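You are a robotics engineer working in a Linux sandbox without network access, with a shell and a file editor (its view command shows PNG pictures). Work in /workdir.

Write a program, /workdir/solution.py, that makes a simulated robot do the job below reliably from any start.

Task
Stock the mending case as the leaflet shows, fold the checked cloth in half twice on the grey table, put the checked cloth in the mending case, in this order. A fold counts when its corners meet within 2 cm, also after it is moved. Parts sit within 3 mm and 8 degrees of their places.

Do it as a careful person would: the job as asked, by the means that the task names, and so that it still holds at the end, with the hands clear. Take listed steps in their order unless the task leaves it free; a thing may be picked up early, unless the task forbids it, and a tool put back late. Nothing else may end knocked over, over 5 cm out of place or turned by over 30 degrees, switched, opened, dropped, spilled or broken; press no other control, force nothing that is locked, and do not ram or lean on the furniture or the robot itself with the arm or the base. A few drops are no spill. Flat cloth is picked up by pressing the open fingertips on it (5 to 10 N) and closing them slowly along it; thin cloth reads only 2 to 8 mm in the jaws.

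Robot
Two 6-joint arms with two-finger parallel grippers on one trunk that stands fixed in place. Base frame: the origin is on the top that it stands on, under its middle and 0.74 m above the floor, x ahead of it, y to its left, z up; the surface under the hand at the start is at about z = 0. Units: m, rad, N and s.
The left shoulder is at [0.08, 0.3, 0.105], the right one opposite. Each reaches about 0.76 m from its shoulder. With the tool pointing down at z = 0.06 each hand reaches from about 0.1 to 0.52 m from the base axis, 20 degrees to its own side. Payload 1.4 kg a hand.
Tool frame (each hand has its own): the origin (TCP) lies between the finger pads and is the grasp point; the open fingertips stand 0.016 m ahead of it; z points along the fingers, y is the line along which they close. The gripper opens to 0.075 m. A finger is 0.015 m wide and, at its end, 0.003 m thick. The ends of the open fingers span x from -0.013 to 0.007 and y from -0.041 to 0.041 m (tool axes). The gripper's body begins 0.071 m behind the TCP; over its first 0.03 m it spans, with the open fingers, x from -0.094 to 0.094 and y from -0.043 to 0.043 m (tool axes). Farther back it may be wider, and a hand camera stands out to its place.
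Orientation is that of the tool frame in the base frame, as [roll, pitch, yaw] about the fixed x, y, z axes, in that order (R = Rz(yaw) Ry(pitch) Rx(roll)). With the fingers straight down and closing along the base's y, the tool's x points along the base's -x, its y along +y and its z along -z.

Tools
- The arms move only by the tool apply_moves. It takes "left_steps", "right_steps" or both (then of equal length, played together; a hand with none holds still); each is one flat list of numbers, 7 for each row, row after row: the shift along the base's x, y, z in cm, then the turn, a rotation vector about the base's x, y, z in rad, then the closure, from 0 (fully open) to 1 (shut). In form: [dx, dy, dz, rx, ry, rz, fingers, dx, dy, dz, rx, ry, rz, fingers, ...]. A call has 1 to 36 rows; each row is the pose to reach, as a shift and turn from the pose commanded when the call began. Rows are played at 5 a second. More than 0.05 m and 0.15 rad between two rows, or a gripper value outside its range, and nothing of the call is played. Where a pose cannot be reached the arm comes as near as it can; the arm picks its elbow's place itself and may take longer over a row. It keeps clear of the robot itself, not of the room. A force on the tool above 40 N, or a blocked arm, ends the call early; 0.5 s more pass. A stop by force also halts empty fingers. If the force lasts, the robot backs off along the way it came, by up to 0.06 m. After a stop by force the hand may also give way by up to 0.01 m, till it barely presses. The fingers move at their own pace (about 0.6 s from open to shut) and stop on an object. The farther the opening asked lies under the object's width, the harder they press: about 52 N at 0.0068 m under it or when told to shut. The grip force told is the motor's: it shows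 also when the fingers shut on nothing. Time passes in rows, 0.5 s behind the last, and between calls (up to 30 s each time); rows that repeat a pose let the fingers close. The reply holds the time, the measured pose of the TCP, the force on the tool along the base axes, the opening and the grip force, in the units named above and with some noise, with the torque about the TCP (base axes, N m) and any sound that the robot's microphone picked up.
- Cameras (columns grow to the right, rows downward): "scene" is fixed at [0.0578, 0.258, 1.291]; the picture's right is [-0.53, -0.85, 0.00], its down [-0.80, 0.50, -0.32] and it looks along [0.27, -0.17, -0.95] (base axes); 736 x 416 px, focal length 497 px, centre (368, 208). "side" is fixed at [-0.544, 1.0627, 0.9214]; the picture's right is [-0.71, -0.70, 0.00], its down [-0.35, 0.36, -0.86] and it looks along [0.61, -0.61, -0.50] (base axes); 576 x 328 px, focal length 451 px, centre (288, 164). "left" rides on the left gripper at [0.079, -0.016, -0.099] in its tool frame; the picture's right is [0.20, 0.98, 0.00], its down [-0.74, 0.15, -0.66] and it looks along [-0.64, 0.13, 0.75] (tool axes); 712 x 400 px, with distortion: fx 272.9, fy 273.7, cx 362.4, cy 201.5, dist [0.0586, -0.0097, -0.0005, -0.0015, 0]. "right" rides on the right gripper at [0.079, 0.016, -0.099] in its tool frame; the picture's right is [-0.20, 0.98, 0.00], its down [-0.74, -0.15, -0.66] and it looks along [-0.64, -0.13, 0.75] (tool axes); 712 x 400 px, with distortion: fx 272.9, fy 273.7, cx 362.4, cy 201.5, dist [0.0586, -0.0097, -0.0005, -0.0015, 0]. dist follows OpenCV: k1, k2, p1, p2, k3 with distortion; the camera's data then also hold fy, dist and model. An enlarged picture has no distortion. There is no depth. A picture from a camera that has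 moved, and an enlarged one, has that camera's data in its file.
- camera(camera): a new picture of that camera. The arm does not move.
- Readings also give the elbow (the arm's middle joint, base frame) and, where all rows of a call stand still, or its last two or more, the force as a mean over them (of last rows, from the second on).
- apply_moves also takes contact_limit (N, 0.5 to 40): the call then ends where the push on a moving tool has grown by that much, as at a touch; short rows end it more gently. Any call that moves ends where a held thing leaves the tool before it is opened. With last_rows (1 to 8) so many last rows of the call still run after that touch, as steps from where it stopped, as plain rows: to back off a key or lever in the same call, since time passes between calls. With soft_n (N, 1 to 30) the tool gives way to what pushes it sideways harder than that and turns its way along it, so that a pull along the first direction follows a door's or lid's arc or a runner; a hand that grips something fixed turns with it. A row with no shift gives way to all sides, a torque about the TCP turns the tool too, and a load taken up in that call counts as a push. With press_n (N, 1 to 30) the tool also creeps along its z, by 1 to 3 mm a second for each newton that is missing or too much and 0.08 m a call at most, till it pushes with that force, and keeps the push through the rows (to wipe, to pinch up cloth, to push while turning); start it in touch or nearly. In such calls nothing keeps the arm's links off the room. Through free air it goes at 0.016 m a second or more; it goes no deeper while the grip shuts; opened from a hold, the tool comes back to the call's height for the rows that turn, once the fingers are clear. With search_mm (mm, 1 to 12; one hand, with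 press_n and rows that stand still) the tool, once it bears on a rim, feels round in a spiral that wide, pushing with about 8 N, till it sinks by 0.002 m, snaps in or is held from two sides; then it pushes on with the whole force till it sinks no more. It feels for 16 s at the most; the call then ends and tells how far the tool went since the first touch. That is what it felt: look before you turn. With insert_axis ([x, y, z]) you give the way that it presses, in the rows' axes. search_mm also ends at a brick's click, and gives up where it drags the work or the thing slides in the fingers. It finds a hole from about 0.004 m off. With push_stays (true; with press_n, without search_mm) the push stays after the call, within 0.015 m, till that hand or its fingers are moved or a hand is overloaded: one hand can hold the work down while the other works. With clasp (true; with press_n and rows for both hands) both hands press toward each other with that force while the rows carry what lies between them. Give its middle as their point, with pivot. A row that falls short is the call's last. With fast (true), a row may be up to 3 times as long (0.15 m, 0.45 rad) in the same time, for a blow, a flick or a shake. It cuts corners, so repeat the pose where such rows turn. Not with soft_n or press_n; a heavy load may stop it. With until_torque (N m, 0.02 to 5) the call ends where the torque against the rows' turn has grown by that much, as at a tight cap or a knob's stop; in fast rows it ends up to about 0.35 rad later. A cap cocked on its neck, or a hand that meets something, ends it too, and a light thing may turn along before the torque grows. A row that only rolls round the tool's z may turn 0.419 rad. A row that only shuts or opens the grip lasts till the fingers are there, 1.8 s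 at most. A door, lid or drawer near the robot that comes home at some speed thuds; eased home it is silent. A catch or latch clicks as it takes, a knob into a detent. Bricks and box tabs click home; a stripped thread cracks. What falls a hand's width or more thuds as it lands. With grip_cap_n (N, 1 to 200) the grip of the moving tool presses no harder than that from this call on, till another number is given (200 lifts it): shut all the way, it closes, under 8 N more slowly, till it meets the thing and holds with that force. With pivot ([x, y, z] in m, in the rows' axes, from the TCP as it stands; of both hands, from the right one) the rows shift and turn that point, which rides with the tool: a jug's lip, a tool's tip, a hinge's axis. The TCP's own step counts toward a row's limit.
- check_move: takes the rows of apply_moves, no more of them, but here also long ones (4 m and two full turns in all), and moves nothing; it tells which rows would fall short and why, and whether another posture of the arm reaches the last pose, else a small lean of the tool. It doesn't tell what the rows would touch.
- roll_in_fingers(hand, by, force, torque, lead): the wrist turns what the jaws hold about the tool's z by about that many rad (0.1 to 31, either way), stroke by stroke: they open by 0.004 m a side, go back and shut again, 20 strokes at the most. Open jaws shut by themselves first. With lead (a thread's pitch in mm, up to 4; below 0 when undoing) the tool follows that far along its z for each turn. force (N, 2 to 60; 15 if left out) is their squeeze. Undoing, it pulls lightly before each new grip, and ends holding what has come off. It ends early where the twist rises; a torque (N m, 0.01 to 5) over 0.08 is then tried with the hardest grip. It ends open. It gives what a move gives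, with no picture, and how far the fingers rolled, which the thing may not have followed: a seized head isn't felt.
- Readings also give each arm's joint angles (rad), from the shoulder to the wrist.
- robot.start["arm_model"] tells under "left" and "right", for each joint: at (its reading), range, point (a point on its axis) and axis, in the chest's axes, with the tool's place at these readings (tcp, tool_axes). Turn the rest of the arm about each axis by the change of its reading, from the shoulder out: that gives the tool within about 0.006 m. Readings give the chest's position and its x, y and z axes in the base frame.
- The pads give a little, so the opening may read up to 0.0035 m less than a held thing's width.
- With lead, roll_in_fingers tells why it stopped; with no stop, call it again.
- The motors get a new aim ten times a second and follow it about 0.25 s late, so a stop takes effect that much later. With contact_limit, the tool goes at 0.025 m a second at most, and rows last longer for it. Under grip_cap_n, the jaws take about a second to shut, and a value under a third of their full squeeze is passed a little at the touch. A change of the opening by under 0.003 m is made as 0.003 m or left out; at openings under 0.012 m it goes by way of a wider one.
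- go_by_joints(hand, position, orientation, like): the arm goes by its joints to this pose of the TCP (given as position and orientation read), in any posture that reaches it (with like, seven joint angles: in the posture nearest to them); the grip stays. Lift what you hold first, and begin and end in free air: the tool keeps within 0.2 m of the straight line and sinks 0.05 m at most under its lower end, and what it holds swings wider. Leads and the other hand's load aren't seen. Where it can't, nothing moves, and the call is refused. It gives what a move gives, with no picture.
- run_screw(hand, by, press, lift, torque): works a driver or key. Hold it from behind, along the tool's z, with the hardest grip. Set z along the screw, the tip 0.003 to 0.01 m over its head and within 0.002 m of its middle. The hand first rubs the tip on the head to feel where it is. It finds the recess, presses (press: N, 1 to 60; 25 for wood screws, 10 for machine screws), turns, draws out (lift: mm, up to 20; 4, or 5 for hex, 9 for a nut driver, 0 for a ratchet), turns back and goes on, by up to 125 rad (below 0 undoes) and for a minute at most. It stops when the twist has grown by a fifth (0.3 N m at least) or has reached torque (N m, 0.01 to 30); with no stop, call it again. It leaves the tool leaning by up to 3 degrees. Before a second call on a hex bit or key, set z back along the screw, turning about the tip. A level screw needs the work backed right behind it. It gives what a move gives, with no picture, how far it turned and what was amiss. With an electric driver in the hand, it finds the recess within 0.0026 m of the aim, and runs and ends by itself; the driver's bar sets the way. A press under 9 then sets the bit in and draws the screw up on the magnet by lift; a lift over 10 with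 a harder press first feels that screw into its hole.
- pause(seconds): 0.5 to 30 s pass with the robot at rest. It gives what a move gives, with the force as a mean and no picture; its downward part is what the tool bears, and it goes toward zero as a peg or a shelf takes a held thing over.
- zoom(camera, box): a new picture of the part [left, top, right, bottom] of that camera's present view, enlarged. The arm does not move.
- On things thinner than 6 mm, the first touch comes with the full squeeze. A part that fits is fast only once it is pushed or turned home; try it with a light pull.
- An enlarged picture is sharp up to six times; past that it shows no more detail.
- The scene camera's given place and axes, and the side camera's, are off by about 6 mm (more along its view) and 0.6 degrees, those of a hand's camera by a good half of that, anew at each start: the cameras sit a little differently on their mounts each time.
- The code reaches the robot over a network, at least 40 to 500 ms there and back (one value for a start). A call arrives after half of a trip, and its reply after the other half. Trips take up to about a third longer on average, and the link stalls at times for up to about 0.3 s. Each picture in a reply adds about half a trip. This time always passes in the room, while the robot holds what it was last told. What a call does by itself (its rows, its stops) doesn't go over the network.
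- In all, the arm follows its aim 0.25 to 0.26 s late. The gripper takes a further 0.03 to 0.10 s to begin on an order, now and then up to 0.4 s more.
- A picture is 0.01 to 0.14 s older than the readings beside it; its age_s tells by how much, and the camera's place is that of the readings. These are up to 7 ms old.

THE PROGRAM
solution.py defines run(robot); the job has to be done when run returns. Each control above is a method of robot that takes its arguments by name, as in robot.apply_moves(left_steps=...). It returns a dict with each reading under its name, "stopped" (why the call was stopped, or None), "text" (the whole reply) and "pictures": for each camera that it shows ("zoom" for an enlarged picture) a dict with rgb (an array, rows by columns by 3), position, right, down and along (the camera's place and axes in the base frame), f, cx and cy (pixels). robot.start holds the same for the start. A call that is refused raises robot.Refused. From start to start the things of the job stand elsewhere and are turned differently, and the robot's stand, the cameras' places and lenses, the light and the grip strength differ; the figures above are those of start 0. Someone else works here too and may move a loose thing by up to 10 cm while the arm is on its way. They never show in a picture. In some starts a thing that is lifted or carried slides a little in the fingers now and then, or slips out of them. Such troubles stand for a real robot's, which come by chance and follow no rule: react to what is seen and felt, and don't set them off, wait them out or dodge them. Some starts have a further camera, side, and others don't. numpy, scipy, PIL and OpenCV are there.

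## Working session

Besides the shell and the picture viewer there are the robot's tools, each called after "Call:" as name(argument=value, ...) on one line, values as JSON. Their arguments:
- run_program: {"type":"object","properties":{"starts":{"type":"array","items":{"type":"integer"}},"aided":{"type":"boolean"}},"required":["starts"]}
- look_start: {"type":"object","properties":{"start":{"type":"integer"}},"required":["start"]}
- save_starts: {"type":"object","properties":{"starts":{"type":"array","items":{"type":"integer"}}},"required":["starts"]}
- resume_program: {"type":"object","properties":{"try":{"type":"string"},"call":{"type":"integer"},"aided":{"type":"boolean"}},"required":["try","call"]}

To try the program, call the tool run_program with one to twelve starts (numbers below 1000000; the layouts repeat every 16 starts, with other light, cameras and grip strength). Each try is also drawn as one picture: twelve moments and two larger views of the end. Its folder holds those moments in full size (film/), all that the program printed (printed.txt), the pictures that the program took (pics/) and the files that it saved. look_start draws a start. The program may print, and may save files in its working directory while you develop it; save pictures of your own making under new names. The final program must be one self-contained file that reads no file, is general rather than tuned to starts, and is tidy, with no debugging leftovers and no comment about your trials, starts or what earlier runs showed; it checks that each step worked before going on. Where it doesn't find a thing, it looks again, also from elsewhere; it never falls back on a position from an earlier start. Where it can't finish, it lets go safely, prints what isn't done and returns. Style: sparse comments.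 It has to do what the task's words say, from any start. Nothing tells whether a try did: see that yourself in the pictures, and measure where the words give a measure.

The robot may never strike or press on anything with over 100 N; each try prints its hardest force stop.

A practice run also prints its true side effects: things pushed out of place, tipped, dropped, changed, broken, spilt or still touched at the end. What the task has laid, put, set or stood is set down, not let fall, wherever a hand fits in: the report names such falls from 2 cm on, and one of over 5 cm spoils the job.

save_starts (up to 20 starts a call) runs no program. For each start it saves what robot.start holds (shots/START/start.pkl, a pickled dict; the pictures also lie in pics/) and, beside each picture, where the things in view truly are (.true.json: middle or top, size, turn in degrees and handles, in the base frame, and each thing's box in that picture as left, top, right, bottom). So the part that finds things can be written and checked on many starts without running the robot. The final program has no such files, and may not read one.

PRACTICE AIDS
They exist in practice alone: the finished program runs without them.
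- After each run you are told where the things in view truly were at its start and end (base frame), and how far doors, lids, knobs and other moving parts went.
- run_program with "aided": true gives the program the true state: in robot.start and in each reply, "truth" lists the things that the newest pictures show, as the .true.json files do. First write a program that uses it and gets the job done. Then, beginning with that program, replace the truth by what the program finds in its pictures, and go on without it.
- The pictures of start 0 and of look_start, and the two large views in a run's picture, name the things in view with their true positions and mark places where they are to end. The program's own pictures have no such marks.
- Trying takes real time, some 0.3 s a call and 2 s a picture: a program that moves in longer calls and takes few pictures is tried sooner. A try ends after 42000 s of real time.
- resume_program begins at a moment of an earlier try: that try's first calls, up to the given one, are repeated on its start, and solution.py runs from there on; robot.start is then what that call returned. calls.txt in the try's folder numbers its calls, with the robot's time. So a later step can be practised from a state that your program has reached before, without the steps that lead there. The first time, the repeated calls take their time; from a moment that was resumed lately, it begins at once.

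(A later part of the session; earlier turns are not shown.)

Call:
run_program(starts=[401,403,404,408,409,410,400,405,406,412,414,415], aided=true)

```text
start 401: the program ran to its end; ended at 277 s after 196 calls; force stops 0; side effects: none; picture: runs/210_start401/film.png
truly, at the start (base frame, m): cotton spool middle [0.13, -0.549, 0.017], turned 121.0 degrees; cotton spool middle [0.202, -0.575, 0.017], turned -163.0 degrees; cotton spool middle [0.37, -0.457, 0.017], turned -91.0 degrees; cotton spool middle [0.022, -0.419, 0.017], turned 75.0 degrees; cotton spool middle [0.473, -0.537, 0.017], turned 107.0 degrees; pin pot middle [0.28, -0.479, 0.013], turned 41.0 degrees; thimble middle [0.557, -0.437, 0.011], turned 62.0 degrees; needle tube middle [0.431, -0.588, 0.031], turned 64.0 degrees; tape measure middle [0.617, -0.387, 0.008], turned 70.0 degrees; checked cloth middle [0.334, 0.078, 0.001], its own corners [[0.124, 0.201, 0.002], [0.21, -0.121, 0.001], [0.533, -0.041, 0.001], [0.446, 0.281, 0.001]], 100% lying open; grey table top [0.298, -0.07, 0.0], turned -90.0 degrees; mending case top [0.391, -0.292, 0.005], turned -90.0 degrees; mending case middle [0.348, -0.292, 0.017], turned -90.0 degrees; mending kit leaflet middle [0.614, 0.014, 0.143], turned -91.0 degrees
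truly, at the end (base frame, m): cotton spool middle [0.13, -0.549, 0.017], turned 121.0 degrees; cotton spool middle [0.202, -0.575, 0.017], turned -163.0 degrees; cotton spool middle [0.37, -0.457, 0.017], turned -91.0 degrees; cotton spool middle [0.022, -0.419, 0.017], turned 75.0 degrees; cotton spool middle [0.473, -0.537, 0.017], turned 107.0 degrees; pin pot middle [0.28, -0.479, 0.013], turned 41.0 degrees; thimble middle [0.557, -0.437, 0.011], turned 62.0 degrees; needle tube middle [0.431, -0.588, 0.031], turned 64.0 degrees; tape measure middle [0.617, -0.387, 0.008], turned 70.0 degrees; checked cloth middle [0.304, 0.091, 0.005], its own corners [[0.247, 0.0, 0.008], [0.25, -0.007, 0.001], [0.245, -0.007, 0.002], [0.242, -0.003, 0.004]], 27% lying open; grey table top [0.298, -0.07, 0.0], turned -90.0 degrees; mending case top [0.391, -0.292, 0.005], turned -90.0 degrees; mending case middle [0.348, -0.292, 0.017], turned -90.0 degrees; mending kit leaflet middle [0.614, 0.014, 0.143], turned -91.0 degrees

start 403: the program ran to its end; ended at 283 s after 190 calls; force stops 0; side effects: none; picture: runs/210_start403/film.png
truly, at the start (base frame, m): cotton spool middle [0.429, -0.584, 0.017], turned 102.0 degrees; cotton spool middle [0.557, -0.492, 0.017], turned -61.0 degrees; cotton spool middle [0.473, -0.566, 0.017], turned -85.0 degrees; cotton spool middle [-0.007, -0.446, 0.017], turned 120.0 degrees; cotton spool middle [0.31, -0.71, 0.017], turned 102.0 degrees; pin pot middle [0.603, -0.441, 0.013], turned -161.0 degrees; thimble middle [0.214, -0.69, 0.011], turned 23.0 degrees; needle tube middle [0.584, -0.56, 0.031], turned -131.0 degrees; tape measure middle [0.243, -0.606, 0.008], turned 13.0 degrees; checked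 cloth middle [0.323, -0.017, 0.001], its own corners [[0.105, 0.092, 0.002], [0.213, -0.224, 0.001], [0.529, -0.122, 0.001], [0.421, 0.194, 0.001]], 100% lying open; grey table top [0.298, -0.17, 0.0], turned -90.0 degrees; mending case top [0.391, -0.392, 0.005], turned -90.0 degrees; mending kit leaflet middle [0.614, 0.011, 0.143], turned -91.0 degrees; mending case middle [0.348, -0.392, 0.017], turned -90.0 degrees
truly, at the end (base frame, m): cotton spool middle [0.429, -0.584, 0.017], turned 102.0 degrees; cotton spool middle [0.557, -0.492, 0.017], turned -61.0 degrees; cotton spool middle [0.473, -0.566, 0.017], turned -85.0 degrees; cotton spool middle [-0.007, -0.446, 0.017], turned 120.0 degrees; cotton spool middle [0.31, -0.71, 0.017], turned 102.0 degrees; pin pot middle [0.603, -0.441, 0.013], turned -161.0 degrees; thimble middle [0.214, -0.69, 0.011], turned 23.0 degrees; needle tube middle [0.584, -0.56, 0.031], turned -131.0 degrees; tape measure middle [0.243, -0.606, 0.008], turned 13.0 degrees; checked cloth middle [0.312, 0.019, 0.004], its own corners [[0.255, -0.071, 0.009], [0.247, -0.074, 0.001], [0.242, -0.076, 0.003], [0.248, -0.071, 0.005]], 28% lying open; grey table top [0.298, -0.17, 0.0], turned -90.0 degrees; mending case top [0.391, -0.392, 0.005], turned -90.0 degrees; mending case middle [0.348, -0.392, 0.017], turned -90.0 degrees; mending kit leaflet middle [0.614, 0.011, 0.143], turned -91.0 degrees

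start 404: the program ran to its end; ended at 317 s after 186 calls; force stops 0; side effects: none; picture: runs/210_start404/film.png
truly, at the start (base frame, m): cotton spool middle [0.238, -0.55, 0.017], turned -22.0 degrees; cotton spool middle [0.297, -0.564, 0.017], turned -26.0 degrees; cotton spool middle [0.179, -0.671, 0.017], turned -90.0 degrees; cotton spool middle [0.074, -0.525, 0.017], turned -172.0 degrees; cotton spool middle [0.421, -0.557, 0.017], turned 168.0 degrees; pin pot middle [0.36, -0.617, 0.013], turned -133.0 degrees; thimble middle [0.366, -0.712, 0.011], turned -142.0 degrees; needle tube middle [0.007, -0.447, 0.031], turned -57.0 degrees; tape measure middle [0.113, -0.59, 0.008], turned 7.0 degrees; checked cloth middle [0.284, -0.082, 0.001], its own corners [[0.092, 0.068, 0.002], [0.136, -0.263, 0.001], [0.466, -0.226, 0.001], [0.423, 0.105, 0.001]], 100% lying open; grey table top [0.298, -0.17, 0.0], turned -90.0 degrees; mending case top [0.391, -0.392, 0.005], turned -90.0 degrees; mending case middle [0.348, -0.392, 0.017], turned -90.0 degrees; mending kit leaflet middle [0.611, -0.083, 0.143], turned -89.0 degrees
truly, at the end (base frame, m): cotton spool middle [0.238, -0.55, 0.017], turned -22.0 degrees; cotton spool middle [0.297, -0.564, 0.017], turned -26.0 degrees; cotton spool middle [0.179, -0.671, 0.017], turned -90.0 degrees; cotton spool middle [0.074, -0.525, 0.017], turned -172.0 degrees; cotton spool middle [0.421, -0.557, 0.017], turned 168.0 degrees; pin pot middle [0.36, -0.617, 0.013], turned -133.0 degrees; thimble middle [0.366, -0.712, 0.011], turned -142.0 degrees; needle tube middle [0.007, -0.447, 0.031], turned -57.0 degrees; tape measure middle [0.113, -0.59, 0.008], turned 7.0 degrees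; checked cloth middle [0.328, 0.019, 0.005], its own corners [[0.265, -0.067, 0.01], [0.256, -0.065, 0.001], [0.262, -0.071, 0.002], [0.242, -0.059, 0.002]], 27% lying open; grey table top [0.298, -0.17, 0.0], turned -90.0 degrees; mending case top [0.391, -0.392, 0.005], turned -90.0 degrees; mending case middle [0.348, -0.392, 0.017], turned -90.0 degrees; mending kit leaflet middle [0.611, -0.083, 0.143], turned -89.0 degrees

start 408: the program ran to its end; ended at 472 s after 263 calls; force stops 0; side effects: none; picture: runs/210_start408/film.png
truly, at the start (base frame, m): cotton spool middle [0.224, -0.436, 0.017], turned 161.0 degrees; cotton spool middle [0.141, -0.548, 0.017], turned 29.0 degrees; cotton spool middle [0.245, -0.538, 0.017], turned 99.0 degrees; cotton spool middle [0.599, -0.375, 0.017], turned 159.0 degrees; cotton spool middle [0.349, -0.529, 0.017], turned -36.0 degrees; pin pot middle [0.399, -0.422, 0.013], turned 82.0 degrees; thimble middle [0.494, -0.403, 0.011], turned -43.0 degrees; needle tube middle [0.197, -0.478, 0.031], turned 24.0 degrees; tape measure middle [0.031, -0.447, 0.008], turned 172.0 degrees; checked cloth middle [0.335, 0.129, 0.001], its own corners [[0.145, 0.28, 0.002], [0.186, -0.051, 0.001], [0.516, -0.016, 0.001], [0.475, 0.315, 0.001]], 100% lying open; grey table top [0.298, -0.02, 0.0], turned -90.0 degrees; mending case top [0.391, -0.242, 0.005], turned -90.0 degrees; mending kit leaflet middle [0.611, 0.156, 0.143], turned -86.0 degrees; mending case middle [0.348, -0.242, 0.017], turned -90.0 degrees
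truly, at the end (base frame, m): cotton spool middle [0.224, -0.436, 0.017], turned 161.0 degrees; cotton spool middle [0.245, -0.538, 0.017], turned 99.0 degrees; cotton spool middle [0.599, -0.375, 0.017], turned 159.0 degrees; cotton spool middle [0.349, -0.529, 0.017], turned -36.0 degrees; pin pot middle [0.399, -0.422, 0.013], turned 82.0 degrees; needle tube middle [0.197, -0.478, 0.031], turned 24.0 degrees; tape measure middle [0.031, -0.447, 0.008], turned 172.0 degrees; checked cloth middle [0.323, 0.087, 0.005], its own corners [[0.27, -0.01, 0.009], [0.268, -0.008, 0.001], [0.266, -0.008, 0.003], [0.259, -0.009, 0.004]], 27% lying open; grey table top [0.298, -0.02, 0.0], turned -90.0 degrees; mending case top [0.391, -0.242, 0.005], turned -90.0 degrees; mending case middle [0.348, -0.242, 0.017], turned -90.0 degrees; mending kit leaflet middle [0.611, 0.156, 0.143], turned -86.0 degrees

start 409: the program ran to its end; ended at 287 s after 184 calls; force stops 0; side effects: none; picture: runs/210_start409/film.png
truly, at the start (base frame, m): cotton spool middle [0.367, -0.557, 0.017], turned -92.0 degrees; cotton spool middle [0.422, -0.606, 0.017], turned 103.0 degrees; cotton spool middle [0.454, -0.67, 0.017], turned 170.0 degrees; cotton spool middle [0.14, -0.508, 0.017], turned 2.0 degrees; cotton spool middle [0.188, -0.489, 0.017], turned 12.0 degrees; pin pot middle [0.661, -0.443, 0.013], turned 84.0 degrees; thimble middle [0.395, -0.515, 0.011], turned 91.0 degrees; needle tube middle [0.45, -0.559, 0.031], turned -173.0 degrees; tape measure middle [0.298, -0.525, 0.008], turned -175.0 degrees; checked cloth middle [0.336, 0.042, 0.001], its own corners [[0.105, 0.118, 0.002], [0.256, -0.179, 0.001], [0.555, -0.034, 0.001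], [0.404, 0.264, 0.001]], 100% lying open; grey table top [0.348, -0.12, 0.0], turned -90.0 degrees; mending case top [0.441, -0.342, 0.005], turned -90.0 degrees; mending kit leaflet middle [0.66, 0.069, 0.143], turned -92.0 degrees; mending case middle [0.398, -0.342, 0.017], turned -90.0 degrees
truly, at the end (base frame, m): cotton spool middle [0.367, -0.557, 0.017], turned -92.0 degrees; cotton spool middle [0.422, -0.606, 0.017], turned 103.0 degrees; cotton spool middle [0.454, -0.67, 0.017], turned 170.0 degrees; cotton spool middle [0.14, -0.508, 0.017], turned 2.0 degrees; cotton spool middle [0.188, -0.489, 0.017], turned 12.0 degrees; pin pot middle [0.661, -0.443, 0.013], turned 84.0 degrees; thimble middle [0.395, -0.515, 0.011], turned 91.0 degrees; needle tube middle [0.45, -0.559, 0.031], turned -173.0 degrees; tape measure middle [0.298, -0.525, 0.008], turned -175.0 degrees; checked cloth middle [0.328, 0.041, 0.005], its own corners [[0.263, -0.049, 0.015], [0.267, -0.05, 0.001], [0.261, -0.05, 0.003], [0.258, -0.048, 0.006]], 27% lying open; grey table top [0.348, -0.12, 0.0], turned -90.0 degrees; mending case top [0.441, -0.342, 0.005], turned -90.0 degrees; mending case middle [0.398, -0.342, 0.017], turned -90.0 degrees; mending kit leaflet middle [0.66, 0.069, 0.143], turned -92.0 degrees

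start 410: the program ran to its end; ended at 297 s after 208 calls; force stops 0; side effects: none; picture: runs/210_start410/film.png
truly, at the start (base frame, m): cotton spool middle [0.123, -0.439, 0.017], turned -124.0 degrees; cotton spool middle [0.41, -0.429, 0.017], turned -116.0 degrees; cotton spool middle [0.235, -0.405, 0.017], turned 1.0 degrees; cotton spool middle [0.623, -0.323, 0.017], turned -165.0 degrees; cotton spool middle [0.309, -0.442, 0.017], turned -82.0 degrees; pin pot middle [0.337, -0.519, 0.013], turned -90.0 degrees; thimble middle [0.503, -0.441, 0.011], turned 87.0 degrees; needle tube middle [0.338, -0.589, 0.031], turned 54.0 degrees; tape measure middle [0.554, -0.508, 0.008], turned -115.0 degrees; checked cloth middle [0.332, 0.099, 0.001], its own corners [[0.164, 0.275, 0.002], [0.159, -0.059, 0.001], [0.492, -0.07, 0.001], [0.496, 0.264, 0.001]], 100% lying open; grey table top [0.348, -0.02, 0.0], turned -90.0 degrees; mending case top [0.441, -0.242, 0.005], turned -90.0 degrees; mending kit leaflet middle [0.666, 0.09, 0.143], turned -88.0 degrees; mending case middle [0.398, -0.242, 0.017], turned -90.0 degrees
truly, at the end (base frame, m): cotton spool middle [0.41, -0.429, 0.017], turned -116.0 degrees; cotton spool middle [0.235, -0.405, 0.017], turned 1.0 degrees; cotton spool middle [0.623, -0.323, 0.017], turned -165.0 degrees; cotton spool middle [0.309, -0.442, 0.017], turned -82.0 degrees; pin pot middle [0.337, -0.519, 0.013], turned -90.0 degrees; thimble middle [0.503, -0.441, 0.011], turned 87.0 degrees; needle tube middle [0.338, -0.589, 0.031], turned 54.0 degrees; tape measure middle [0.554, -0.508, 0.008], turned -115.0 degrees; checked cloth middle [0.326, 0.097, 0.005], its own corners [[0.274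, -0.002, 0.014], [0.279, -0.002, 0.001], [0.274, -0.002, 0.002], [0.27, 0.001, 0.014]], 27% lying open; grey table top [0.348, -0.02, 0.0], turned -90.0 degrees; mending case top [0.441, -0.242, 0.005], turned -90.0 degrees; mending case middle [0.398, -0.242, 0.017], turned -90.0 degrees; mending kit leaflet middle [0.666, 0.09, 0.143], turned -88.0 degrees

start 400: the program ran to its end; ended at 437 s after 255 calls; force stops 0; side effects: none; picture: runs/210_start400/film.png
truly, at the start (base frame, m): cotton spool middle [0.608, -0.289, 0.017], turned -85.0 degrees; cotton spool middle [0.57, -0.341, 0.017], turned -99.0 degrees; cotton spool middle [0.171, -0.197, 0.017], turned 55.0 degrees; cotton spool middle [0.337, -0.315, 0.017], turned 88.0 degrees; cotton spool middle [0.617, -0.213, 0.017], turned -111.0 degrees; pin pot middle [0.293, -0.381, 0.013], turned 149.0 degrees; thimble middle [0.333, -0.47, 0.011], turned -112.0 degrees; needle tube middle [0.398, -0.299, 0.031], turned 33.0 degrees; tape measure middle [0.475, -0.467, 0.008], turned -158.0 degrees; checked cloth middle [0.386, 0.232, 0.001], its own corners [[0.227, 0.417, 0.002], [0.205, 0.084, 0.001], [0.536, 0.055, 0.001], [0.559, 0.388, 0.001]], 100% lying open; grey table top [0.348, 0.08, 0.0], turned -90.0 degrees; mending case top [0.441, -0.142, 0.005], turned -90.0 degrees; mending case middle [0.398, -0.142, 0.017], turned -90.0 degrees; mending kit leaflet middle [0.647, 0.203, 0.143], turned -90.0 degrees
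truly, at the end (base frame, m): cotton spool middle [0.608, -0.289, 0.017], turned -85.0 degrees; cotton spool middle [0.57, -0.341, 0.017], turned -99.0 degrees; cotton spool middle [0.171, -0.197, 0.017], turned 55.0 degrees; cotton spool middle [0.337, -0.315, 0.017], turned 88.0 degrees; cotton spool middle [0.617, -0.213, 0.017], turned -111.0 degrees; pin pot middle [0.293, -0.381, 0.013], turned 149.0 degrees; thimble middle [0.333, -0.47, 0.011], turned -112.0 degrees; needle tube middle [0.398, -0.299, 0.031], turned 33.0 degrees; tape measure middle [0.475, -0.467, 0.008], turned -158.0 degrees; checked cloth middle [0.318, 0.179, 0.005], its own corners [[0.278, 0.078, 0.005], [0.262, 0.08, 0.001], [0.265, 0.076, 0.001], [0.275, 0.105, 0.007]], 27% lying open; grey table top [0.348, 0.08, 0.0], turned -90.0 degrees; mending case top [0.441, -0.142, 0.005], turned -90.0 degrees; mending case middle [0.398, -0.142, 0.017], turned -90.0 degrees

start 405: the program ran to its end; ended at 379 s after 250 calls; force stops 0; side effects: none; picture: runs/210_start405/film.png
truly, at the start (base frame, m): cotton spool middle [0.391, -0.34, 0.017], turned 119.0 degrees; cotton spool middle [0.42, -0.41, 0.017], turned 96.0 degrees; cotton spool middle [0.271, -0.38, 0.017], turned 52.0 degrees; cotton spool middle [0.318, -0.478, 0.017], turned -21.0 degrees; cotton spool middle [0.153, -0.262, 0.017], turned 86.0 degrees; pin pot middle [0.335, -0.321, 0.013], turned 126.0 degrees; thimble middle [0.583, -0.333, 0.011], turned 71.0 degrees; needle tube middle [0.445, -0.316, 0.031], turned 153.0 degrees; tape measure middle [0.223, -0.44, 0.008], turned 131.0 degrees; checked cloth middle [0.365, 0.21, 0.001], its own corners [[0.146, 0.317, 0.002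], [0.257, 0.003, 0.001], [0.572, 0.107, 0.001], [0.461, 0.422, 0.001]], 100% lying open; mending case top [0.441, -0.142, 0.005], turned -90.0 degrees; mending case middle [0.398, -0.142, 0.017], turned -90.0 degrees; mending kit leaflet middle [0.662, 0.301, 0.143], turned -94.0 degrees
truly, at the end (base frame, m): cotton spool middle [0.391, -0.34, 0.017], turned 119.0 degrees; cotton spool middle [0.42, -0.41, 0.017], turned 96.0 degrees; cotton spool middle [0.271, -0.38, 0.017], turned 52.0 degrees; cotton spool middle [0.318, -0.478, 0.017], turned -21.0 degrees; cotton spool middle [0.153, -0.262, 0.017], turned 86.0 degrees; pin pot middle [0.335, -0.321, 0.013], turned 126.0 degrees; thimble middle [0.583, -0.333, 0.011], turned 71.0 degrees; needle tube middle [0.445, -0.316, 0.031], turned 153.0 degrees; tape measure middle [0.223, -0.44, 0.008], turned 131.0 degrees; checked cloth middle [0.306, 0.165, 0.005], its own corners [[0.249, 0.075, 0.006], [0.253, 0.07, 0.001], [0.254, 0.065, 0.003], [0.238, 0.079, 0.011]], 27% lying open; grey table top [0.348, 0.08, 0.0], turned -90.0 degrees; mending case top [0.441, -0.142, 0.005], turned -90.0 degrees; mending case middle [0.398, -0.142, 0.017], turned -90.0 degrees

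start 406: the program ran to its end; ended at 370 s after 215 calls; force stops 0; side effects: none; picture: runs/210_start406/film.png
truly, at the start (base frame, m): cotton spool middle [0.381, -0.362, 0.017], turned -148.0 degrees; cotton spool middle [0.199, -0.219, 0.017], turned 176.0 degrees; cotton spool middle [0.358, -0.48, 0.017], turned -150.0 degrees; cotton spool middle [0.137, -0.377, 0.017], turned 28.0 degrees; cotton spool middle [0.444, -0.449, 0.017], turned 179.0 degrees; pin pot middle [0.237, -0.303, 0.013], turned 19.0 degrees; thimble middle [0.129, -0.243, 0.011], turned -41.0 degrees; needle tube middle [0.496, -0.3, 0.031], turned -67.0 degrees; tape measure middle [0.555, -0.318, 0.008], turned -37.0 degrees; checked cloth middle [0.4, 0.235, 0.001], its own corners [[0.222, 0.401, 0.002], [0.237, 0.067, 0.001], [0.569, 0.076, 0.001], [0.554, 0.409, 0.001]], 100% lying open; grey table top [0.348, 0.08, 0.0], turned -90.0 degrees; mending case top [0.441, -0.142, 0.005], turned -90.0 degrees; mending case middle [0.398, -0.142, 0.017], turned -90.0 degrees; mending kit leaflet middle [0.666, 0.253, 0.143], turned -89.0 degrees
truly, at the end (base frame, m): cotton spool middle [0.381, -0.362, 0.017], turned -148.0 degrees; cotton spool middle [0.199, -0.219, 0.017], turned 176.0 degrees; cotton spool middle [0.358, -0.48, 0.017], turned -150.0 degrees; cotton spool middle [0.137, -0.377, 0.017], turned 28.0 degrees; cotton spool middle [0.444, -0.449, 0.017], turned 179.0 degrees; pin pot middle [0.237, -0.303, 0.013], turned 19.0 degrees; thimble middle [0.129, -0.243, 0.011], turned -41.0 degrees; needle tube middle [0.496, -0.3, 0.031], turned -67.0 degrees; tape measure middle [0.555, -0.318, 0.008], turned -37.0 degrees; checked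 cloth middle [0.337, 0.16, 0.005], its own corners [[0.279, 0.069, 0.009], [0.285, 0.062, 0.001], [0.281, 0.06, 0.003], [0.273, 0.069, 0.006]], 27% lying open; grey table top [0.348, 0.08, 0.0], turned -90.0 degrees; mending case top [0.441, -0.142, 0.005], turned -90.0 degrees; mending case middle [0.398, -0.142, 0.017], turned -90.0 degrees

start 412: the program ran to its end; ended at 367 s after 218 calls; force stops 0; side effects: none; picture: runs/210_start412/film.png
truly, at the start (base frame, m): cotton spool middle [0.262, -0.296, 0.017], turned -46.0 degrees; cotton spool middle [0.373, -0.397, 0.017], turned -142.0 degrees; cotton spool middle [0.131, -0.433, 0.017], turned -128.0 degrees; cotton spool middle [0.579, -0.356, 0.017], turned -25.0 degrees; cotton spool middle [0.436, -0.303, 0.017], turned 135.0 degrees; pin pot middle [0.485, -0.388, 0.013], turned 57.0 degrees; thimble middle [0.306, -0.489, 0.011], turned -143.0 degrees; needle tube middle [0.636, -0.378, 0.031], turned 104.0 degrees; tape measure middle [0.141, -0.214, 0.008], turned 153.0 degrees; checked cloth middle [0.353, 0.18, 0.001], its own corners [[0.157, 0.325, 0.002], [0.21, -0.005, 0.001], [0.539, 0.041, 0.001], [0.487, 0.37, 0.001]], 100% lying open; grey table top [0.348, 0.08, 0.0], turned -90.0 degrees; mending case top [0.441, -0.142, 0.005], turned -90.0 degrees; mending case middle [0.398, -0.142, 0.017], turned -90.0 degrees; mending kit leaflet middle [0.664, 0.196, 0.143], turned -93.0 degrees
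truly, at the end (base frame, m): cotton spool middle [0.262, -0.296, 0.017], turned -46.0 degrees; cotton spool middle [0.373, -0.397, 0.017], turned -142.0 degrees; cotton spool middle [0.131, -0.433, 0.017], turned -128.0 degrees; cotton spool middle [0.579, -0.356, 0.017], turned -25.0 degrees; cotton spool middle [0.436, -0.303, 0.017], turned 135.0 degrees; pin pot middle [0.485, -0.388, 0.013], turned 57.0 degrees; thimble middle [0.306, -0.489, 0.011], turned -143.0 degrees; needle tube middle [0.636, -0.378, 0.031], turned 104.0 degrees; tape measure middle [0.141, -0.214, 0.008], turned 153.0 degrees; checked cloth middle [0.327, 0.166, 0.006], its own corners [[0.275, 0.078, 0.014], [0.286, 0.066, 0.001], [0.282, 0.063, 0.003], [0.272, 0.067, 0.005]], 26% lying open; grey table top [0.348, 0.08, 0.0], turned -90.0 degrees; mending case top [0.441, -0.142, 0.005], turned -90.0 degrees; mending case middle [0.398, -0.142, 0.017], turned -90.0 degrees

start 414: the program ran to its end; ended at 343 s after 225 calls; force stops 0; side effects: none; picture: runs/210_start414/film.png
truly, at the start (base frame, m): cotton spool middle [0.465, -0.314, 0.017], turned 29.0 degrees; cotton spool middle [0.592, -0.308, 0.017], turned -33.0 degrees; cotton spool middle [0.27, -0.454, 0.017], turned 60.0 degrees; cotton spool middle [0.146, -0.342, 0.017], turned 137.0 degrees; cotton spool middle [0.273, -0.372, 0.017], turned 65.0 degrees; pin pot middle [0.342, -0.43, 0.013], turned 57.0 degrees; thimble middle [0.162, -0.124, 0.011], turned 9.0 degrees; needle tube middle [0.473, -0.396, 0.031], turned -18.0 degrees; tape measure middle [0.331, -0.327, 0.008], turned -177.0 degrees; checked cloth middle [0.369, 0.211, 0.001], its own corners [[0.194, 0.38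, 0.002], [0.203, 0.046, 0.001], [0.536, 0.049, 0.001], [0.526, 0.383, 0.001]], 100% lying open; grey table top [0.348, 0.08, 0.0], turned -90.0 degrees; mending case top [0.441, -0.142, 0.005], turned -90.0 degrees; mending case middle [0.398, -0.142, 0.017], turned -90.0 degrees; mending kit leaflet middle [0.674, 0.284, 0.143], turned -91.0 degrees
truly, at the end (base frame, m): cotton spool middle [0.465, -0.314, 0.017], turned 29.0 degrees; cotton spool middle [0.592, -0.308, 0.017], turned -33.0 degrees; cotton spool middle [0.27, -0.454, 0.017], turned 60.0 degrees; cotton spool middle [0.146, -0.342, 0.017], turned 137.0 degrees; cotton spool middle [0.273, -0.372, 0.017], turned 65.0 degrees; pin pot middle [0.342, -0.43, 0.013], turned 57.0 degrees; thimble middle [0.162, -0.124, 0.011], turned 9.0 degrees; needle tube middle [0.473, -0.396, 0.031], turned -18.0 degrees; tape measure middle [0.331, -0.327, 0.008], turned -177.0 degrees; checked cloth middle [0.323, 0.165, 0.006], its own corners [[0.314, 0.075, 0.014], [0.286, 0.063, 0.001], [0.282, 0.061, 0.002], [0.273, 0.066, 0.017]], 27% lying open; grey table top [0.348, 0.08, 0.0], turned -90.0 degrees; mending case top [0.441, -0.142, 0.005], turned -90.0 degrees; mending case middle [0.398, -0.142, 0.017], turned -90.0 degrees

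start 415: the program ran to its end; ended at 406 s after 217 calls; force stops 0; side effects: none; picture: runs/210_start415/film.png
truly, at the start (base frame, m): cotton spool middle [0.34, -0.462, 0.017], turned 42.0 degrees; cotton spool middle [0.438, -0.356, 0.017], turned 110.0 degrees; cotton spool middle [0.577, -0.315, 0.017], turned -36.0 degrees; cotton spool middle [0.215, -0.371, 0.017], turned 172.0 degrees; cotton spool middle [0.581, -0.475, 0.017], turned 101.0 degrees; pin pot middle [0.191, -0.281, 0.013], turned -2.0 degrees; thimble middle [0.186, -0.18, 0.011], turned -105.0 degrees; tape measure middle [0.149, -0.461, 0.008], turned -81.0 degrees; checked cloth middle [0.335, 0.195, 0.001], its own corners [[0.136, 0.335, 0.002], [0.197, 0.007, 0.001], [0.525, 0.061, 0.001], [0.464, 0.389, 0.001]], 100% lying open; grey table top [0.348, 0.08, 0.0], turned -90.0 degrees; mending case top [0.441, -0.142, 0.005], turned -90.0 degrees; mending case middle [0.398, -0.142, 0.017], turned -90.0 degrees; mending kit leaflet middle [0.659, 0.2, 0.143], turned -88.0 degrees
truly, at the end (base frame, m): cotton spool middle [0.34, -0.462, 0.017], turned 42.0 degrees; cotton spool middle [0.438, -0.356, 0.017], turned 110.0 degrees; cotton spool middle [0.577, -0.315, 0.017], turned -36.0 degrees; cotton spool middle [0.215, -0.371, 0.017], turned 172.0 degrees; cotton spool middle [0.581, -0.475, 0.017], turned 101.0 degrees; pin pot middle [0.191, -0.281, 0.013], turned -2.0 degrees; thimble middle [0.186, -0.18, 0.011], turned -105.0 degrees; needle tube middle [0.269, -0.467, 0.031], turned -115.0 degrees; tape measure middle [0.149, -0.461, 0.008], turned -81.0 degrees; checked cloth middle [0.333, 0.169, 0.007], its own corners [[0.378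, 0.276, 0.012], [0.286, 0.053, 0.001], [0.274, 0.046, 0.001], [0.294, 0.066, 0.011]], 31% lying open; grey table top [0.348, 0.08, 0.0], turned -90.0 degrees; mending case top [0.441, -0.142, 0.005], turned -90.0 degrees; mending case middle [0.398, -0.142, 0.017], turned -90.0 degrees; mending kit leaflet middle [0.659, 0.2, 0.143], turned -88.0 degrees
```

```bash
cd /workdir && wc -l src/*.py x/d2.py && python3 t208.py 210 && python3 t222.py 210
```

```text
   203 src/1_geometry.py
   293 src/2_vision.py
   148 src/3_room.py
   295 src/4_parts.py
   563 src/5_robot.py
   417 src/6_stock.py
   729 src/7_cloth.py
    22 src/8_run.py
   108 src/dev_hooks.py
    77 x/d2.py
  2855 total
210/401  L1  h 0.06 top24 fb  4 | c0  -3,  7,  7 c3  -8,  5,  3 c2  -5,  0 | pre30  -7,  2 21  -6,  1 | M 10 
210/403  L3  h 0.08 top24 fb  2 | c0   8,  2,  8 c3   1,  3,  4 c2  -5, -2 | pre30  -7,  3 21  -7, -1 | M 15 
210/404  L4  h 0.05 top22 fb-12 | c0   9, -2,  9 c3 -14,  7,  1 c2   6, -6 | pre30  -6,  3 21  -3,  0 | M 26 
210/408  L8  h 0.07 top25 fb  1 | c0   2, -2,  8 c3  -9, -0,  3 c2  -2,  0 | pre30  -6,  2 21  -5,  0 | M 12 
210/409  L9  h 0.06 top26 fb -8 | c0  -4,  1, 14 c3  -9,  3,  5 c2  -6,  0 | pre30  -7,  1 21  -6,  0 | M 15 
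210/410  L10 h 0.13 top25 fb -4 | c0  -5,  1, 13 c3  -9,  4, 13 c2  -5,  1 | pre30  -6,  3 21  -6,  2 | M 16 
210/400  L0  h 0.22 top22 fb  0 | c0  15, -5,  4 c3  18, 22,  6 c2   2, -5 | pre30  -6,  4 21  -6,  1 | M 31 
210/405  L5  h 0.23 top23 fb -2 | c0  -3,  6,  5 c3 -13, 12, 10 c2  -0, -5 | pre30  -5,  3 21  -5,  0 | M 23 
210/406  L6  h 0.22 top26 fb -8 | c0  -4,  8,  8 c3 -10,  9,  5 c2  -4, -1 | pre30  -5,  5 21  -5,  1 | M 15 
210/412  L12 h 0.20 top29 fb -1 | c0  -8, 14, 13 c3 -14,  4,  4 c2  -5, -2 | pre30  -5,  4 21  -5, -1 | M 21 
210/414  L14 h 0.22 top29 fb -3 | c0  30,  6, 13 c3 -12,  6, 16 c2  -4, -1 | pre30  -6,  3 21  -4, -0 | M 42 
400 {DEPTHS: (0.024, 0.022), INSETS: (0.028, 0.02)}
  line 0 0 gather 37 36 gap 2.0/2.0 2.0/2.0 hang -10,170,17 2,-164,25 4,-168,32 4,162,29 => 03:-5,-5 z1,3 12:-1,-6 z1,1 | max 7 0.015 0.53
  line gather 20 3 gap 2.5/2.2 2.5/1.4 => @270,85 3:-3,27,2 2:-13,-2,-4 1:-16,2,-4 | max 31 0.022 0.27
401 {DEPTHS: (0.024, 0.022), INSETS: (0.028, 0.03)}
  line -1 -0 gather 39 35 gap 2.6/3.0 2.5/1.8 hang -11,170,18 4,-163,18 9,-169,27 -1,163,26 => 03:-2,-7 z1,3 12:-1,-7 z1,2 | max 7 0.015 0.53
  line gather 19 15 gap 2.0/2.0 => @246,-4 3:-5,-3,-4 2:-2,-7,-6 1:3,-7,-7 | max 10 0.024 0.27
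403 {DEPTHS: (0.024, 0.025), INSETS: (0.028, 0.03)}
  line -1 1 gather 36 33 gap 2.7/2.5 2.5/2.5 hang -21,169,19 13,-163,19 13,-169,26 -5,163,26 => 03:-3,-7 z1,3 12:2,-7 z1,3 | max 7 0.015 0.53
  line gather 25 19 gap 2.9/2.9 => @248,-73 3:-7,0,-4 2:-13,-5,-6 1:-8,-3,-8 | max 15 0.024 0.28
404 {DEPTHS: (0.024, 0.029), INSETS: (0.028, 0.03)}
  line -2 -1 gather 38 32 gap 2.4/2.7 2.4/2.4 hang -16,168,20 4,-164,21 6,-168,26 6,164,29 => 03:-3,-5 z1,3 12:2,-4 z1,3 | max 6 0.014 0.52
  line gather 27 27 gap 2.4/2.4 => @256,-66 3:-23,8,-8 2:-3,-4,-8 1:-9,2,-9 | max 25 0.022 0.27
405 {DEPTHS: (0.024, 0.025), INSETS: (0.028, 0.02)}
  line -1 -0 gather 36 33 gap 2.4/3.2 2.4/1.8 hang -14,169,17 6,-163,27 10,-169,34 -2,162,26 => 03:-3,-5 z1,3 12:0,-5 z1,3 | max 6 0.014 0.52
  line gather 14 20 gap 2.4/2.2 => @248,72 3:-11,4,5 2:5,-10,-3 1:4,-5,-5 | max 22 0.023 0.27
406 {DEPTHS: (0.024, 0.029), INSETS: (0.028, 0.02)}
  line -1 1 gather 34 35 gap 2.7/2.0 1.8/2.0 hang -11,169,17 -2,-164,19 4,-169,27 8,164,28 => 03:-5,-6 z1,3 12:-1,-5 z1,2 | max 8 0.015 0.52
  line gather 32 25 gap 2.9/2.9 => @280,65 3:-6,0,-3 2:2,-9,-6 1:6,-7,-8 | max 14 0.026 0.27
408 {DEPTHS: (0.024, 0.029), INSETS: (0.028, 0.025)}
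  line 0 1 gather 33 35 gap 1.9/2.4 1.9/2.4 hang -17,169,18 4,-164,24 7,-169,31 6,164,27 => 03:-3,-5 z1,3 12:0,-5 z1,3 | max 6 0.014 0.52
  line gather 27 24 gap 1.9/2.9 => @266,-9 3:-11,1,-5 2:-4,2,-6 1:-2,2,-8 | max 12 0.025 0.27
409 {DEPTHS: (0.024, 0.033), INSETS: (0.028, 0.02)}
  line -1 -0 gather 36 36 gap 1.9/3.8 1.9/1.9 hang -26,170,21 14,-162,22 16,-170,30 -4,162,30 => 03:-3,-7 z1,3 12:0,-7 z1,2 | max 7 0.015 0.53
  line gather 32 23 gap 3.2/2.7 => @262,-49 3:-5,1,-9 2:-2,-1,-12 1:4,-1,-14 | max 14 0.026 0.27
410 {DEPTHS: (0.024, 0.037), INSETS: (0.028, 0.03)}
  line -1 -0 gather 37 36 gap 2.5/2.9 2.5/1.9 hang -3,170,19 -8,-163,21 -3,-169,29 15,163,27 => 03:-3,-6 z1,3 12:-1,-6 z1,2 | max 7 0.014 0.52
  line gather 33 30 gap 2.3/4.2 => @274,-1 3:-4,3,0 2:0,0,-12 1:5,0,-13 | max 16 0.025 0.27
412 {DEPTHS: (0.024, 0.033), INSETS: (0.028, 0.03)}
  line -1 -2 gather 35 35 gap 1.9/1.9 1.9/1.9 hang -22,168,17 6,-162,24 8,-170,32 8,164,27 => 03:-4,-6 z1,3 12:1,-5 z1,3 | max 7 0.015 0.52
  line gather 22 24 gap 2.6/3.2 => @279,68 3:-3,-11,-9 2:7,-15,-11 1:11,-12,-13 | max 20 0.029 0.26
414 {DEPTHS: (0.024, 0.033), INSETS: (0.028, 0.025)}
  line -1 0 gather 35 36 gap 1.9/1.9 1.9/1.9 hang -16,170,17 4,-163,22 4,-169,30 8,163,26 => 03:-4,-5 z1,3 12:1,-5 z1,3 | max 6 0.015 0.52
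  line gather 35 29 gap 2.9/2.9 => @289,66 3:-41,-9,3 2:-32,-14,-12 1:-28,-12,-13 | max 42 0.029 0.27
415 {DEPTHS: (0.024, 0.037), INSETS: (0.028, 0.02)}
  line 0 -0 gather 30 37 gap 1.9/3.4 1.9/2.1 hang -13,169,16 2,-164,23 7,-169,32 5,163,27 => 03:-4,-6 z1,3 12:-2,-5 z1,2 | max 7 0.014 0.52
  line gather 36 28 gap 1.9/7.8 => 378,276,12 286,53,1 274,46,1 294,66,11 | max 30 0.036 0.31
```

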